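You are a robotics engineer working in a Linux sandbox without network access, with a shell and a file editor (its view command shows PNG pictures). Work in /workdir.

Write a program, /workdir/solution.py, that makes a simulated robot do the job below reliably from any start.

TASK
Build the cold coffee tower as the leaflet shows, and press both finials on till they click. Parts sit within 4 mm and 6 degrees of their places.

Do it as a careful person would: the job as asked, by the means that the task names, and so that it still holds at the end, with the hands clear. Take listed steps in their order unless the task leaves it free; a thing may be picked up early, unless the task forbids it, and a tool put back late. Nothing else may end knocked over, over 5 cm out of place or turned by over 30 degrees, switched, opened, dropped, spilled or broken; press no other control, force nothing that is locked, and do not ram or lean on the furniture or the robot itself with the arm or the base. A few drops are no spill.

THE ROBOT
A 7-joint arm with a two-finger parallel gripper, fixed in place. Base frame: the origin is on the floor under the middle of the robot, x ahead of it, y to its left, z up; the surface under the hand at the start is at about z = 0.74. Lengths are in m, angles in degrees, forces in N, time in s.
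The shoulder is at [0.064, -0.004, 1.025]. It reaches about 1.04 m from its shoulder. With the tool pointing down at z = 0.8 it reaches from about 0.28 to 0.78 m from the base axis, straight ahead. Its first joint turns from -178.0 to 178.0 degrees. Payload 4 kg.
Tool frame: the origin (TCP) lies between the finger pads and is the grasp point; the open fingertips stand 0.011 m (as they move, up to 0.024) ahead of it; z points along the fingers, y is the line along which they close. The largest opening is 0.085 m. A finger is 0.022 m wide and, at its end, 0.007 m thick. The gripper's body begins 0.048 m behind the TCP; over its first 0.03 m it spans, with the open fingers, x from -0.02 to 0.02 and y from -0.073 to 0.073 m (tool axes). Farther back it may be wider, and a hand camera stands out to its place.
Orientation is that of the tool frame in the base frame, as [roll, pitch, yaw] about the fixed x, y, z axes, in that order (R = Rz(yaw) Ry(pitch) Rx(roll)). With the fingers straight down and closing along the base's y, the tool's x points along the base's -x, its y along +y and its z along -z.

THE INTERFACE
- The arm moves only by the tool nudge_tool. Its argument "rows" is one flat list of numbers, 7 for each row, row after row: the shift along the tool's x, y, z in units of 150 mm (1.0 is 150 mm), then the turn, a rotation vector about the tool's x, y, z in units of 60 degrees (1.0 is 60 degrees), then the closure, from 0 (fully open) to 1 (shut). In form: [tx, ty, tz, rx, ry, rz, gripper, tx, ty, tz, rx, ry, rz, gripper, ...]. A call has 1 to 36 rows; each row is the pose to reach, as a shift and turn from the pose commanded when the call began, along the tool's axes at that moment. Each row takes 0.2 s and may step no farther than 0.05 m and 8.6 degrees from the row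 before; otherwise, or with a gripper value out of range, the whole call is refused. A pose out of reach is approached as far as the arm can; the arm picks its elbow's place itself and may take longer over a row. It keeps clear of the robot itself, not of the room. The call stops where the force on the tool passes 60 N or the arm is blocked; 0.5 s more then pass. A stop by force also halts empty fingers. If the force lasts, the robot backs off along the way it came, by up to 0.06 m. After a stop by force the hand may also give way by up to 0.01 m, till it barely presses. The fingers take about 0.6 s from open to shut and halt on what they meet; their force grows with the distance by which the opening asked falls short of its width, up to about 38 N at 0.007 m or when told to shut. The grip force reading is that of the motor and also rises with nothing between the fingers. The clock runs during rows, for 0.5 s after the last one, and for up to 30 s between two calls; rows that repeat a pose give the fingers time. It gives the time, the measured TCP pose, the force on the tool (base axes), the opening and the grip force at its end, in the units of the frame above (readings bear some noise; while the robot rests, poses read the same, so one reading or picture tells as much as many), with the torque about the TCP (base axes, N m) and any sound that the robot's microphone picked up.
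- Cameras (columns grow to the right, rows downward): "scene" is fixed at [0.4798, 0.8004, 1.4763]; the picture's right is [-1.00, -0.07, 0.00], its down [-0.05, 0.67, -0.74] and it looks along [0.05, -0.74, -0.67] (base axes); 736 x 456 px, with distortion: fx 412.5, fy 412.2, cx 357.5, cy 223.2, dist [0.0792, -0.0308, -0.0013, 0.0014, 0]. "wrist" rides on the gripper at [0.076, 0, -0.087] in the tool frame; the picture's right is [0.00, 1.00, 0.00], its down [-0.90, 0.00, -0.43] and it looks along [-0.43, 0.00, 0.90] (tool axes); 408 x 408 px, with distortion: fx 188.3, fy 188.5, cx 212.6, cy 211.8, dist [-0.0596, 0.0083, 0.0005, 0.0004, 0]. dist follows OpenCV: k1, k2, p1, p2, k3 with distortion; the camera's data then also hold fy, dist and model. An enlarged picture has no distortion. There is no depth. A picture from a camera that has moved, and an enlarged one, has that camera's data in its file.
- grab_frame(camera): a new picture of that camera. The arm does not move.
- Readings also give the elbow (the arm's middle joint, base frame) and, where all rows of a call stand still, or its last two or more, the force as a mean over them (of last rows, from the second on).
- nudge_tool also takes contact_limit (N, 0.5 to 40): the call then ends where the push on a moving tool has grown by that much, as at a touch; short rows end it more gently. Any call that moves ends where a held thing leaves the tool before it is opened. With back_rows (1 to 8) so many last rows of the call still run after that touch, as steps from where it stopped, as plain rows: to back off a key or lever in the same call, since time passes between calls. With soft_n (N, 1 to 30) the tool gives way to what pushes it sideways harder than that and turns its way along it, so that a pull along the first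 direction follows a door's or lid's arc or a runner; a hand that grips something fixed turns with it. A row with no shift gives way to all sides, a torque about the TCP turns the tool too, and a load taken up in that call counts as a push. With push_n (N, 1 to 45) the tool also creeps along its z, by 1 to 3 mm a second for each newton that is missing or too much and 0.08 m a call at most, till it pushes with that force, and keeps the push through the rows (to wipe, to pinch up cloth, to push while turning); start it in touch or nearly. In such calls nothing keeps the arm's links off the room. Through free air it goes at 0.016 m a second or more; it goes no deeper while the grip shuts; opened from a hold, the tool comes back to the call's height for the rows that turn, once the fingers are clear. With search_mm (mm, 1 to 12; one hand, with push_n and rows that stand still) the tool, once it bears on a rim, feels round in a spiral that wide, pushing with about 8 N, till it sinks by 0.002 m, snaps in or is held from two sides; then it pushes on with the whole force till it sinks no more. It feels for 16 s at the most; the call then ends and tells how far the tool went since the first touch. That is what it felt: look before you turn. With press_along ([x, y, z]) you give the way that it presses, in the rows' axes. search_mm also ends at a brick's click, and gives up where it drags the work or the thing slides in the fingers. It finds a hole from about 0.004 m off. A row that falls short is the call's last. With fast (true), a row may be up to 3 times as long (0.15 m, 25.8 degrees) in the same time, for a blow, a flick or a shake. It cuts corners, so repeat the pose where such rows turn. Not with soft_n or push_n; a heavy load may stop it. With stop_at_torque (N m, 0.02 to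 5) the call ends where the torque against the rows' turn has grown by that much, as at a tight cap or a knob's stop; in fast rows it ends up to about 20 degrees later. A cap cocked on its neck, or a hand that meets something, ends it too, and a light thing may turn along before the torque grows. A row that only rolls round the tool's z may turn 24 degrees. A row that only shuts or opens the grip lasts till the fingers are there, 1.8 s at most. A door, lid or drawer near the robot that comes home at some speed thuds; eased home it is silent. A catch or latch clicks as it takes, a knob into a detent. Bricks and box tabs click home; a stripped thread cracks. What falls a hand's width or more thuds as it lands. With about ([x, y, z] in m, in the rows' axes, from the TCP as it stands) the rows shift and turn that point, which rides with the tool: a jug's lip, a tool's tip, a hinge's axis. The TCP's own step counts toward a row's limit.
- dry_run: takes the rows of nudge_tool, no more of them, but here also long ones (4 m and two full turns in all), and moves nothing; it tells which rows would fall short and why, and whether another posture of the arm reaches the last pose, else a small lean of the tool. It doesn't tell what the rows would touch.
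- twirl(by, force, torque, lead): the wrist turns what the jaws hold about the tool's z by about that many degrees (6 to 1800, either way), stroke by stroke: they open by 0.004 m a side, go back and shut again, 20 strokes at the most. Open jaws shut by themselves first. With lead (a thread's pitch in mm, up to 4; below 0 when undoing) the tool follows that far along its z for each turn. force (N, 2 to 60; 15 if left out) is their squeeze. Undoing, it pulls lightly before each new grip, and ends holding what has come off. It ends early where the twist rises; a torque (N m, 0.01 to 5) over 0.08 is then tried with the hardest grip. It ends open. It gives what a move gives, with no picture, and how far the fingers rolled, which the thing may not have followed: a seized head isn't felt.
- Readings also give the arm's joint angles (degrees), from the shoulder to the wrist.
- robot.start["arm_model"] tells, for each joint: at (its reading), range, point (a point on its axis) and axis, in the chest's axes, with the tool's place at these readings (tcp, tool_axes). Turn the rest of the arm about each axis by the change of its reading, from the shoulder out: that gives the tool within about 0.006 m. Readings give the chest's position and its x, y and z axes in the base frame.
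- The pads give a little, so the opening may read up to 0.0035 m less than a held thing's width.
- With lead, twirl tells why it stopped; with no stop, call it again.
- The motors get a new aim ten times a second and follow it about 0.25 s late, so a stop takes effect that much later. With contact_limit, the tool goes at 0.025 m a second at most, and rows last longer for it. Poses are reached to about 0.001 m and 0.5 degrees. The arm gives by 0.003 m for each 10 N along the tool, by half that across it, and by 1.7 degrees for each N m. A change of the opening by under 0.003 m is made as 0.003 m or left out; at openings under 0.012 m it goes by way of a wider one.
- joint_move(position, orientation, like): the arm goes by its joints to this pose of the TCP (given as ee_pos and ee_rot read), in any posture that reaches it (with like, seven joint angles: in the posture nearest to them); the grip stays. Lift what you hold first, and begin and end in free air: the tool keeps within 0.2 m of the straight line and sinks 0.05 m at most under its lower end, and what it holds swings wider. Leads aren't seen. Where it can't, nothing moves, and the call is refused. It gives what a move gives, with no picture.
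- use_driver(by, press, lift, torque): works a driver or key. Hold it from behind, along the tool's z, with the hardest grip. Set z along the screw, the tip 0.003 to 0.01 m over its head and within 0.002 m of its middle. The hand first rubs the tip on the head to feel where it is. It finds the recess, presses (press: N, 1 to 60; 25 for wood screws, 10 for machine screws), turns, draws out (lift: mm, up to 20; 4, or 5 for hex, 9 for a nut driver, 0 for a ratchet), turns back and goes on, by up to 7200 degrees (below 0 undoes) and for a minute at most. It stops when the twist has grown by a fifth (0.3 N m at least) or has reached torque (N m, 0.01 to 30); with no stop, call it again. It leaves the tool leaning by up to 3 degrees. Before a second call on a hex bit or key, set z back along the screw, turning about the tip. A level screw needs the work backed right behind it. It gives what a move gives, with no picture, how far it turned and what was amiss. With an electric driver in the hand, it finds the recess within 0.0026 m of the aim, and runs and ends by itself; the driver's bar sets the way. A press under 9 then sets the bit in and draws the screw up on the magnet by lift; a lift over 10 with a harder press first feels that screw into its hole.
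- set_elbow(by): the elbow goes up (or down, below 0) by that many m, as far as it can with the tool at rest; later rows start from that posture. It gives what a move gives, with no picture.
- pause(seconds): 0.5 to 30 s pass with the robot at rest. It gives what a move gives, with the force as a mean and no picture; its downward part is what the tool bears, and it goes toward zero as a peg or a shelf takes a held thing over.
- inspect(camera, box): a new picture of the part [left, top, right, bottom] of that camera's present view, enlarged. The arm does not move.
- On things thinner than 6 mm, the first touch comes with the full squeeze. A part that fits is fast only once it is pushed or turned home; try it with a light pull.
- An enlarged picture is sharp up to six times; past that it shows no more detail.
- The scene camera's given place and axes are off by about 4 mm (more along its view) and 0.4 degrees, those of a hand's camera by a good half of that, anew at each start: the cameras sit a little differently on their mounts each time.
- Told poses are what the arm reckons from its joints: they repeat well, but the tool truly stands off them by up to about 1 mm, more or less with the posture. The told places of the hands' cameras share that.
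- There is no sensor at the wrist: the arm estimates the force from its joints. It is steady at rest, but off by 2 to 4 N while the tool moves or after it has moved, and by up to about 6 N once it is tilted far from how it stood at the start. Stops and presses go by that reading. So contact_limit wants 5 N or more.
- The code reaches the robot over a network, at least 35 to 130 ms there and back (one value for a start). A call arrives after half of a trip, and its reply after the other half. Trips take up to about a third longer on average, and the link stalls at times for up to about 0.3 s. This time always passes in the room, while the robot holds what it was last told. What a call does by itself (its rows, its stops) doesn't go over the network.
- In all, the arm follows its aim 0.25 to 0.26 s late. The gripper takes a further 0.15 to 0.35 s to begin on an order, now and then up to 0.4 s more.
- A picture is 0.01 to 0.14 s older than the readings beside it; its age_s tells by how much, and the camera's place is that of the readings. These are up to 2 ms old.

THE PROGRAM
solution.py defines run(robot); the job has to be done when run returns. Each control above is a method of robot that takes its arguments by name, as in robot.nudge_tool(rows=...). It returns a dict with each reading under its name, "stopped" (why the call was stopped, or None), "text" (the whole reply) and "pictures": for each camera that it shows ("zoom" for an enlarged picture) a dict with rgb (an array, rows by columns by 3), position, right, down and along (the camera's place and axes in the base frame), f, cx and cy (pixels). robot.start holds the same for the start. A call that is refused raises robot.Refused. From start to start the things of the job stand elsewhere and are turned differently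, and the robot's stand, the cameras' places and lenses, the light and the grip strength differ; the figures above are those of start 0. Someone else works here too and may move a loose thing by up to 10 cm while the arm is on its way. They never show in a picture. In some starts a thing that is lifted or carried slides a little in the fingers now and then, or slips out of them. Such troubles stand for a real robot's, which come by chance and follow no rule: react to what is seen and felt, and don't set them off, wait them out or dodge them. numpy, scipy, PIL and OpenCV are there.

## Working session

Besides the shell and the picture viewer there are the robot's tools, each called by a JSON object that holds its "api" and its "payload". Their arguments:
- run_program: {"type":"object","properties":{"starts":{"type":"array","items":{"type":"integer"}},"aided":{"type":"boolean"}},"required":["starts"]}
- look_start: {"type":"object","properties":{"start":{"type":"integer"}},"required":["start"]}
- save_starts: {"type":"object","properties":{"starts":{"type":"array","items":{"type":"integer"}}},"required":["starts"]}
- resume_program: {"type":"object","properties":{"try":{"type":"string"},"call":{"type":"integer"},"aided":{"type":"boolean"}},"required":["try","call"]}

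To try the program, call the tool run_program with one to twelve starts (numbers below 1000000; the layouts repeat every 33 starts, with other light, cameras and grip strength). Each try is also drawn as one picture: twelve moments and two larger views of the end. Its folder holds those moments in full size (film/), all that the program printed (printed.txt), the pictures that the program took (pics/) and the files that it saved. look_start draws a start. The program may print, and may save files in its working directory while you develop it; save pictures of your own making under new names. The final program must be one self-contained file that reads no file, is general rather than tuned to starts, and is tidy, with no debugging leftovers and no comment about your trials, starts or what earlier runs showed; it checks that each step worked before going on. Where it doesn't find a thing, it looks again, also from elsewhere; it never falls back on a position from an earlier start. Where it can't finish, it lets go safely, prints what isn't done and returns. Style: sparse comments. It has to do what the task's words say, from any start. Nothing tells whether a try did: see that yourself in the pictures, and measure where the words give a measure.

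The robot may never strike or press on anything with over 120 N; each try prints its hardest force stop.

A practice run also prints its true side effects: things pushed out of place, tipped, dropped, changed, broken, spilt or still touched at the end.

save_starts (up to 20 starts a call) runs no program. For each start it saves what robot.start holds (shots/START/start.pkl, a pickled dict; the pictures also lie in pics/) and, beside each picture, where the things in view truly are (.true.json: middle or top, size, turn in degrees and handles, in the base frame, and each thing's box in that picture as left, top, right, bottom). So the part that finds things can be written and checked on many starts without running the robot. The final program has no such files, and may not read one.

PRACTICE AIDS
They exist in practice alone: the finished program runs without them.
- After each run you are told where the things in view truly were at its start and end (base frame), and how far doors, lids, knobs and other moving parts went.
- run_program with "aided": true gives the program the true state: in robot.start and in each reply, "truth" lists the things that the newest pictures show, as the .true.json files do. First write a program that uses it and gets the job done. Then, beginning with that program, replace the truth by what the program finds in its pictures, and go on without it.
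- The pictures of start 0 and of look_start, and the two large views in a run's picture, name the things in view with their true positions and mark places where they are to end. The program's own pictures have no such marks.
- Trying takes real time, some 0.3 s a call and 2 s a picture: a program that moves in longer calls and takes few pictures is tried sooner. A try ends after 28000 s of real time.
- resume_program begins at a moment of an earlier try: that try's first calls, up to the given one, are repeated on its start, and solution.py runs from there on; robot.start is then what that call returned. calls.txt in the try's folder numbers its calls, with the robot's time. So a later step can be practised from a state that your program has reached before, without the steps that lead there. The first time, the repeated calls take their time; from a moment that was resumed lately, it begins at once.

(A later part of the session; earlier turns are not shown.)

View /workdir/runs/034_start211/film.png

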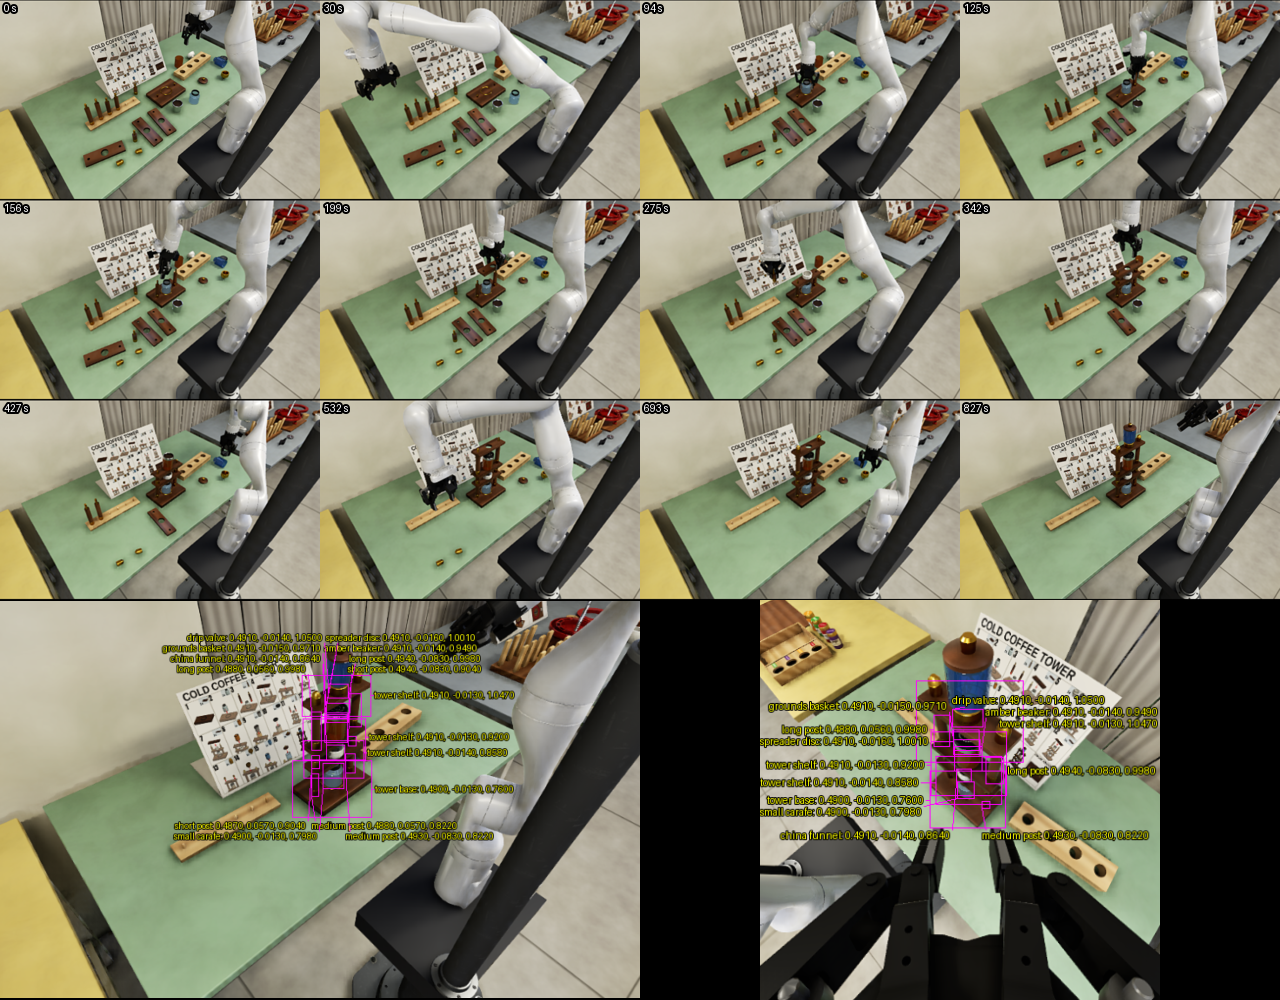

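```bash
cd /workdir; cat > dev/ends.py <<'EOF'
import sys,glob,cv2,numpy as np
ims=[]
for d in sorted(glob.glob(f'/workdir/runs/{sys.argv[1]}_start*')):
    p=sorted(glob.glob(d+'/pics/*zoom*.png'))[-int(sys.argv[2]) if len(sys.argv)>2 else -1]
    im=cv2.resize(cv2.imread(p),(400,400),interpolation=cv2.INTER_AREA)
    cv2.putText(im,d.split('start')[-1],(4,20),0,.7,(0,255,255),2);ims.append(im)
while len(ims)%4: ims.append(ims[0]*0)
cv2.imwrite('/workdir/pics/a.png',np.vstack([np.hstack(ims[i:i+4]) for i in range(0,len(ims),4)]))
EOF
ls runs/034_start211/pics | tail -4; python3 dev/ends.py 034
```

```text
504_zoom.json
504_zoom.png
506_zoom.json
506_zoom.png
```

View /workdir/pics/a.png

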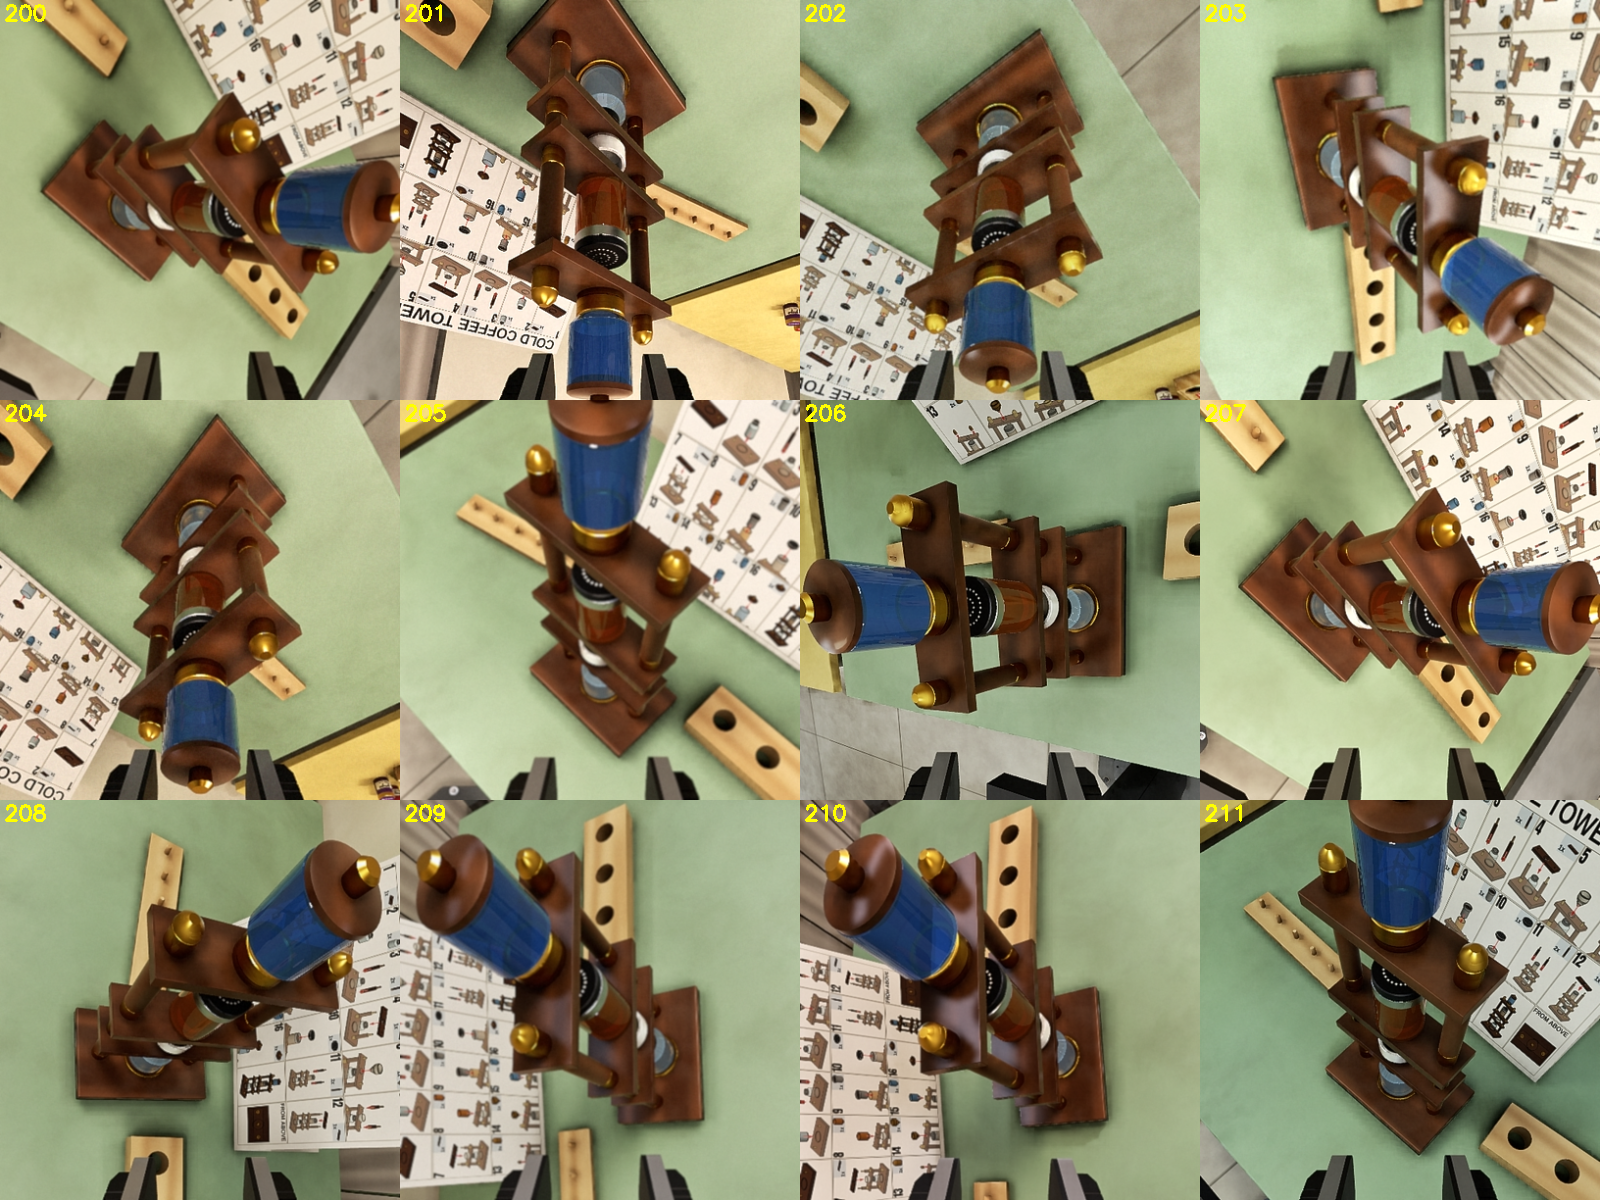

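```bash
cd /workdir; cat dev/drift.py; cat dev/m9_dev.py; cat dev/sum.sh; ls runs/032_start1015 runs/033_start124
```

```text
# offsets (mm, along/across the base; tilt) of the centre parts from the base's middle at the end
import sys,glob,pickle,numpy as np
N=['small carafe','china funnel','amber beaker','grounds basket','spreader disc','drip valve','water flask','flask lid']
print(N)
for f in sorted(sum((glob.glob(f'/workdir/runs/{a}_*/log.pkl') for a in sys.argv[1:]),[])):
    L=pickle.load(open(f,'rb'));T={}
    for v in L['views']:
        for t in v['truth']: T[t['name']]=t
    if 'tower base' not in T: continue
    b=T['tower base'];a=np.radians(b['turn'] if 'turn' in b else b['yaw']);R=np.array([[np.cos(a),np.sin(a)],[-np.sin(a),np.cos(a)]]);out=[]
    for n in N:
        if n in T:
            d=R@(np.array(T[n]['centre'])-b['centre'])[:2]*1e3
            out.append(f"{d[0]:4.1f},{d[1]:4.1f}/{T[n]['tilt']:.0f}" if np.abs(d).max()<12 else '     -     ')
    print(f.split('/')[-2][9:].ljust(4),' | '.join(out))
import pickle, time, traceback, base64, zlib
NAME={'tower base':'base','tower shelf':'shelf','small carafe':'carafe','china funnel':'funnel','amber beaker':'beaker','grounds basket':'basket','spreader disc':'disc','drip valve':'valve','water flask':'flask','flask lid':'lid'}
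class D:
    f=None;t=0;calls=0;views=[];things=[];stats=[];states={};last=None;t0=time.time();known=set()
    def log(*a,quiet=False):
        s=f'{D.t:.0f} '+' '.join(str(x) for x in a).replace('np.float64','').replace('np.float32','').replace('  ',' ').replace('  ',' ')
        if D.f is None: D.f=open('log.txt','w');D.g=open('calls_log.txt','w')
        if not quiet: D.f.write(s+'\n');D.f.flush()
        D.g.write(s+'\n');D.g.flush()
    def reading(r):
        D.t=r['time'];D.last=r
        extra=[l for l in r['text'].split('\n') if l.split(':')[0] not in('time','ee_pos','ee_rot','ft_force','wrist_torque','finger_gap','grasp_force','joint angles','elbow','chest position','chest axes')]
        extra=[l for l in extra if not l.startswith(('joints allow','mean force'))]
        if extra:
            s=' | '.join(extra)[:300]
            D.log('   text:',s,quiet=not any(w in s for w in('sound','heard','click','thud','left','reach','block','short','crack','lean')) or s.endswith('row 1'))
    def sent(a,goal,o):
        D.calls+=1
        if 'like' in o and np.abs(np.degrees(a.joints)-o['like']).max()>6 and not a.stopped: D.log('POSTURE',np.round(o['like']),np.degrees(a.joints).round())
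        D.log(f'    call {len(o.get("rows",()))//7} rows',o.get('contact_limit',''),'err',D.tw(inv(goal)@a.pose),'F',a.force,'gap',a.gap,'q',np.degrees(a.joints).round(),a.pose[:3,3].round(3),quiet=True)
    def truth(r):
        t=r.get('truth');D.things=(t.get('things') if isinstance(t,dict) else t) or []
    def view(v,job):
        D.views.append(dict(t=D.t,pic=dict(rgb=v.rgb,f=v.f,cx=v.c[0]+.5,cy=v.c[1]+.5,position=v.told[:3,3],right=v.told[:3,0],down=v.told[:3,1],along=v.told[:3,2]),error=job.error,gap=v.gap,tint=v.tint,
            held=v.held and (v.held.kind,v.held.T.copy()),tower=[(tuple(s),t.T.copy()) for s,t in job.tower.items()],loose=[(t.kind,t.T.copy()) for t in job.loose],truth=D.things))
        D.log('   view',len(D.views)-1,quiet=True)
    def stat(thing,gain,miss,count):
        if count>40: D.stats.append((len(D.views)-1,thing.kind,gain/count,miss,count))
    def tw(x):
        x=untwist(x) if np.ndim(x)==2 else x
        return '('+' '.join(f'{v:.1f}' for v in np.r_[x[:3]*1e3,np.degrees(x[3:])])+')'
    def off(thing):
        c=[t for t in D.things if NAME.get(t['name'],t['name'])==thing.kind]
        if not c: return f'v{len(D.views)-1}'
        mid=lambda t:np.array(t['centre'])-carry(thing.T,EZ*t['size'][2]/2)
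        t=min(c,key=lambda t:np.linalg.norm(mid(t)))
        return f"v{len(D.views)-1} true{D.tw(mid(t))} tilt {t['tilt']}/{thing.tilt:.0f}"
    def step(job,step):
        if D.t>1500: raise Stuck('practice time cap')
        if STEPS.index(step) in D.states: return
        D.log('STEP',STEPS.index(step),step.kind,f'real {time.time()-D.t0:.0f} cpu {time.process_time():.0f}')
        D.states[STEPS.index(step)]=dict(t=D.t,kin=dict(job.arm.kinematics.__dict__),lens={**job.arm.lens,'rgb':np.zeros((408,1),np.uint8)},opening=job.arm.opening,error=job.error,tint=job.tint,table=job.table,
            tower=[(tuple(s),t.T.copy()) for s,t in job.tower.items()],loose=[(t.kind,t.T.copy()) for t in job.loose],ghosts=[(t.kind,t.T.copy()) for t in job.ghosts],fast=[tuple(s) for s in job.fast])
    def restore(s,robot):
        class R: start={**robot.start,'pictures':{'wrist':s['lens']},'arm_model':dict(at=[0]*7,range=[[0,0]]*7,point=np.zeros((7,3)),axis=np.ones((7,3)))}
        job=Job(R);job.arm.robot=robot;job.arm.kinematics.__dict__.update(s['kin']);job.arm.opening=s['opening'];job.error,job.tint,job.table=s['error'],s['tint'],s['table'];job.inside=ndimage.distance_transform_edt(job.table)*CELL
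        job.tower={Step(*k):Thing(k[0],T) for k,T in s['tower']};job.loose=[Thing(*t) for t in s['loose']];job.ghosts=[Thing(*t) for t in s['ghosts']];job.fast={Step(*k) for k in s['fast']}
        job.vetted=list(job.loose);return job
    def dropper(job,robot):
        # practice only: lets go of some parts on the way, to try the recovery
        arm=job.arm;rng=np.random.default_rng(int(robot.start['pictures']['wrist']['rgb'].sum())%10**6);S=dict(at=None,done=Counter());call=arm.call
        def hook(control,goal,**o):
            if job.held is None: S['at']=None;return call(control,goal,**o)
            if S['at'] is None:
                k=len(job.tower);S['at']=D.t+rng.uniform(1.5,8) if S['done'][k]<1 and rng.random()<DROP else np.inf
            left=S['at']-D.t;wide=1-min(1,(arm.gap+.03)/OPEN)
            if 'rows' in o:
                rows=np.reshape(o['rows'],(-1,7))
                if 'contact_limit' in o or left>.2*len(rows): return call(control,goal,**o)
                k=max(0,int(left/.2)-1);rows=np.vstack([rows,rows[-1:],rows[-1:]])[:min(36,k+4)];rows[k:,6]=wide
            else:
                q0,q1=arm.q,np.radians(o['like']);n=max(2,int(np.degrees(abs(q1-q0).max())/4))
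                if left>.2*n+.3: return call(control,goal,**o)
                k=max(0,int(left/.2)-2);P=arm.kinematics.forward(q0+(q1-q0)*np.minimum(1,np.arange(1,k+5)[:,None]/n))[0][:36]
                X=np.array([untwist(inv(arm.aim)@T) for T in P]);rows=np.c_[X[:,:3]/.15,np.degrees(X[:,3:])/60,np.ones(len(X))];rows[k:,6]=wide
            call(robot.nudge_tool,goal,rows=[float(v) for v in rows.ravel()],fast=True)
            arm.aim=arm.pose;arm.stopped='practice drop: left the tool';S['done'][len(job.tower)]+=1;S['at']=None
        arm.call=hook
    def run(robot):
        np.set_printoptions(suppress=True,linewidth=200);job=None
        try:
            if STATE:
                job=D.restore(pickle.loads(zlib.decompress(base64.b64decode(STATE))),robot)
            else: job=Job(robot)
            if DROP: D.dropper(job,robot)
            try: job.build()
            except (Stuck,Trouble) as e: D.log('STUCK',e);print('STUCK',e)
            job.stand_clear()
            D.log('END',len(job.tower),len(job.fast),f'real {time.time()-D.t0:.0f} cpu {time.process_time():.0f}')
        except Exception:
            D.log(traceback.format_exc());print(traceback.format_exc()[-600:])
        pickle.dump(dict(views=D.views,stats=D.stats,states=D.states,table=job.table),open('log.pkl','wb'))
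STATE=None
DROP=0
for d in runs/$1_start*; do echo "== ${d#*_start} $(grep -E '^[0-9]+ END' $d/log.txt)"; grep -E "TROUBLE|text|STUCK|Trace|Error|False|moved|absent|search" $d/log.txt | grep -v "heard: snap$" | grep -v "TROUBLE.*left the tool" | sed 's/; the commanded pose is now the measured one//' | cut -c1-150 | uniq -f1 | head -${2:-12}; done
runs/032_start1015:
calls.txt
calls_log.txt
film
film.png
log.pkl
log.txt
pics
printed.txt
solution.py

runs/033_start124:
calls.txt
calls_log.txt
film
film.png
log.pkl
log.txt
pics
printed.txt
solution.py
```

```bash
cd /workdir; export OMP_NUM_THREADS=1 OPENBLAS_NUM_THREADS=1; python3 dev/drift.py 032 033 026; grep -E "STEP|tower|grip|inserted" runs/032_start1015/log.txt | sed -n 1,200p | awk '/STEP 9/,/STEP 12/' | cut -c1-170
```

```text
['small carafe', 'china funnel', 'amber beaker', 'grounds basket', 'spreader disc', 'drip valve', 'water flask', 'flask lid']
112   1.0,-0.1/0 |  1.0,-0.1/0 |  0.1, 1.0/0 |      -      |      -      |      -     
113   1.2,-0.7/0 |  1.2,-0.7/0 | -0.7,-1.2/0 |  0.0, 0.0/0 | -1.2, 0.7/0 |      -     
114  -1.0, 0.0/0 |  1.0, 0.0/0 |  1.0, 2.0/0 |  1.0, 1.0/0 |  1.0, 2.0/0 |  1.0, 1.0/0
115       -      |      -      |      -      |      -      |      -      |      -     
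116  -1.3,-0.6/0 |  0.0, 0.0/0 |  0.6,-1.3/0 | -0.3,-0.9/0 | -0.7,-1.9/0 |      -     
117  -0.4, 1.3/0 | -0.9, 0.5/0 |  0.0, 0.0/0 |  0.5, 0.9/0 |      -      |      -     
118  -2.0, 0.2/0 |  0.0, 0.0/0 |  9.1,-10.8/13 |      -      |      -      |      -     
119       -      |      -      |      -      |      -      |      -      |      -     
120   0.0, 0.0/0 |  0.4,-0.9/0 | -0.9,-0.4/0 | -0.5,-1.3/0 | -0.5,-1.3/0 |  3.7, 3.9/135
121  -0.1,-1.0/0 |      -      |      -      |      -      |      -      |      -     
122  -1.0, 0.1/0 | -1.0, 0.1/0 |  0.1, 1.0/0 |  0.1, 1.0/0 |  0.1, 1.0/0 |      -     
123  -1.0,-1.0/0 |  1.0,-0.0/0 |  1.0,-1.0/0 |  1.0,-0.0/0 |  1.0,-1.0/0 | -0.0,-1.0/0
1015 -1.1, 0.9/0 | -1.0,-0.1/0 | -1.1, 1.9/0 | -1.1, 0.9/0 | -0.1, 2.0/0 | -1.1, 0.9/0
1031  0.1, 1.0/0 |  1.1, 0.9/0 |  1.1, 0.9/0 |  1.2, 1.9/0 |  1.2, 1.9/0 |  1.1, 0.9/0
1033  0.1, 2.0/0 | -0.9, 1.1/0 | -0.9, 1.1/0 | -1.0, 0.1/0 |  0.1, 1.0/0 |  0.1, 2.0/0
1037  1.5,-1.7/0 |  0.5,-1.9/0 |  0.5,-1.9/0 |  1.5,-1.7/0 |  1.5,-1.7/0 |  1.5,-1.7/0
1062 -1.0, 0.0/0 | -1.0,-1.0/0 | -1.0,-1.0/0 | -2.0,-0.9/0 | -2.0,-0.9/0 | -1.1,-2.0/0
1064 -1.0, 0.1/0 | -1.1,-0.9/0 | -0.1,-1.0/0 | -1.0, 0.1/0 | -1.0, 0.1/0 | -1.0, 0.1/0
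1076 -1.0,-1.0/0 |  1.0, 0.0/0 |  0.0, 0.0/0 |  0.0, 0.0/0 |  0.0,-1.0/0 |  0.0,-1.0/0
1078  0.1, 1.0/0 |  0.0, 0.0/0 |  0.1, 1.0/0 |  0.1, 1.0/0 |  0.0, 0.0/0 |  1.0,-0.1/0
1083 -0.1,-1.0/0 | -0.1,-1.0/0 |  0.9,-2.0/0 |  0.9,-1.1/0 |  0.9,-1.1/0 |  0.9,-1.1/0
1089 -0.8,-1.1/0 | -1.1, 0.8/0 | -0.2, 1.0/0 |  1.0, 0.2/0 |  2.0, 0.3/0 | -0.2, 1.0/0
1096 -1.0,-1.0/0 | -1.0,-1.0/0 | -0.0,-1.0/0 |  1.0,-1.0/0 | -0.0,-1.0/0 | -0.0,-1.0/0
115   1.0,-0.1/0 |  1.0,-0.1/0 | -1.1,-0.9/0 | -0.1,-1.0/0 |  0.9,-1.1/0 |  0.0, 0.0/0
124  -0.1, 1.0/0 |  0.0, 0.0/0 | -1.1, 0.9/0 | -1.1, 1.9/0 | -1.1, 1.9/0 | -1.0,-0.1/0
125  -0.1,-1.0/0 |  0.9,-1.1/0 | -0.1,-1.0/0 |  0.0, 0.0/0 |  0.9,-1.1/0 |  0.0, 0.0/0
126   0.1, 1.0/0 |  0.0, 0.0/0 |  1.1, 0.9/0 |  1.1, 0.9/0 |  1.1, 0.9/0 |  2.0,-0.1/0
127   0.0, 2.0/0 | -1.0,-1.0/0 | -1.0, 1.0/0 | -0.0,-1.0/0 | -0.0,-1.0/0 | -2.0,-1.0/0
128  -1.9, 1.2/0 | -0.9, 1.1/0 | -1.0, 0.1/0 | -1.0, 0.1/0 | -1.0, 0.1/0 | -2.0, 0.2/0
129  -1.0, 0.1/0 | -0.1,-1.0/0 | -0.2,-2.0/0 |  0.9,-1.1/0 |  0.9,-1.1/0 |  0.0, 0.0/0
130  -0.9,-1.1/0 |  0.9, 1.1/0 |  0.1,-1.0/0 |  1.1,-1.9/0 |  1.1,-0.9/0 |  1.1,-0.9/0
131  -2.0, 0.1/0 | -2.0, 0.1/0 |      -      |      -      |      -      |      -     
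132   0.0, 0.0/0 | -0.7,-2.1/0 |  0.3,-2.0/0 | -0.8,-1.1/0 | -1.8,-1.3/0 |      -     
133   0.1,-1.0/0 | -1.1, 0.9/0 |  0.0, 0.0/0 | -0.9,-1.1/0 |  0.1,-1.0/0 | -1.0,-0.1/0
134  -1.0, 1.0/0 | -0.9, 2.0/0 | -1.0, 1.0/0 | -0.9, 2.0/0 |  0.1, 3.0/0 |  0.1, 2.0/0
135   1.1,-0.9/0 | -1.0,-0.1/0 | -0.1, 1.0/0 | -0.1, 1.0/0 | -0.1, 1.0/0 | -1.0,-0.1/0
312 STEP 9 beaker real 658 cpu 57
328  grip s0.19 best s0.19 (-0.5 -0.1 1.0 0.0 -0.6 0.0) v49 true(-1.1 -0.4 0.4) tilt 0/1
328  tower (0.5 0.3 -0.2 0.0) [ 0. -0.] shel0.31/160 funn0.52/11 shor0.01/34 shel0.00/0 medi0.00/0
334  inserted [ 0.6 0.5 -0.2] [-0.9 3.1 3.5] None
339  tower (-0.2 0.2 -1.2 0.0) [ 1.4 -0.2] beak0.24/578 shel0.32/289 funn0.04/41 shor0.23/42 shel0.00/0
339 STEP 10 basket real 714 cpu 59
358  grip s0.27 best s0.27 (-0.0 -0.2 -0.4 0.1 -0.7 0.0) v53 true(-0.9 -0.8 -0.4) tilt 0/1
358  tower (-0.5 -0.2 -0.4 -0.0) [0.3 0.3] beak0.27/306 shel0.35/248 funn0.00/0 shor0.24/37 shor0.27/38 shel0.00/0
366  inserted [0.4 0.5 0.3] [-0.6 1.8 5.2] None
371  tower (-0.0 0.7 1.8 0.0) [0.9 0.1] bask0.37/327 beak0.34/56 shel0.37/193 shor0.00/0 shor0.00/0 funn0.00/0
371 STEP 11 disc real 769 cpu 62
391  grip s0.25 best s0.25 (-1.5 -0.1 0.9 0.1 0.2 -0.0) v57 true(-0.9 -0.7 -0.1) tilt 1/0
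391  tower (0.0 -0.8 -0.9 -0.1) [-0.2 -0.2] bask0.29/203 beak0.36/14 shel0.49/195 shor0.30/36 shor0.34/38 funn0.00/0
396  inserted [ 0.4 -0.4 -0.7] [-0.6 2.4 2.6] None
400  tower (-0.2 0.1 -1.6 0.1) [ 1.3 -0.5] disc0.53/191 bask0.22/120 beak0.27/170 shel0.51/179 shor0.21/28 shor0.31/12
400 STEP 12 long post real 823 cpu 67
```

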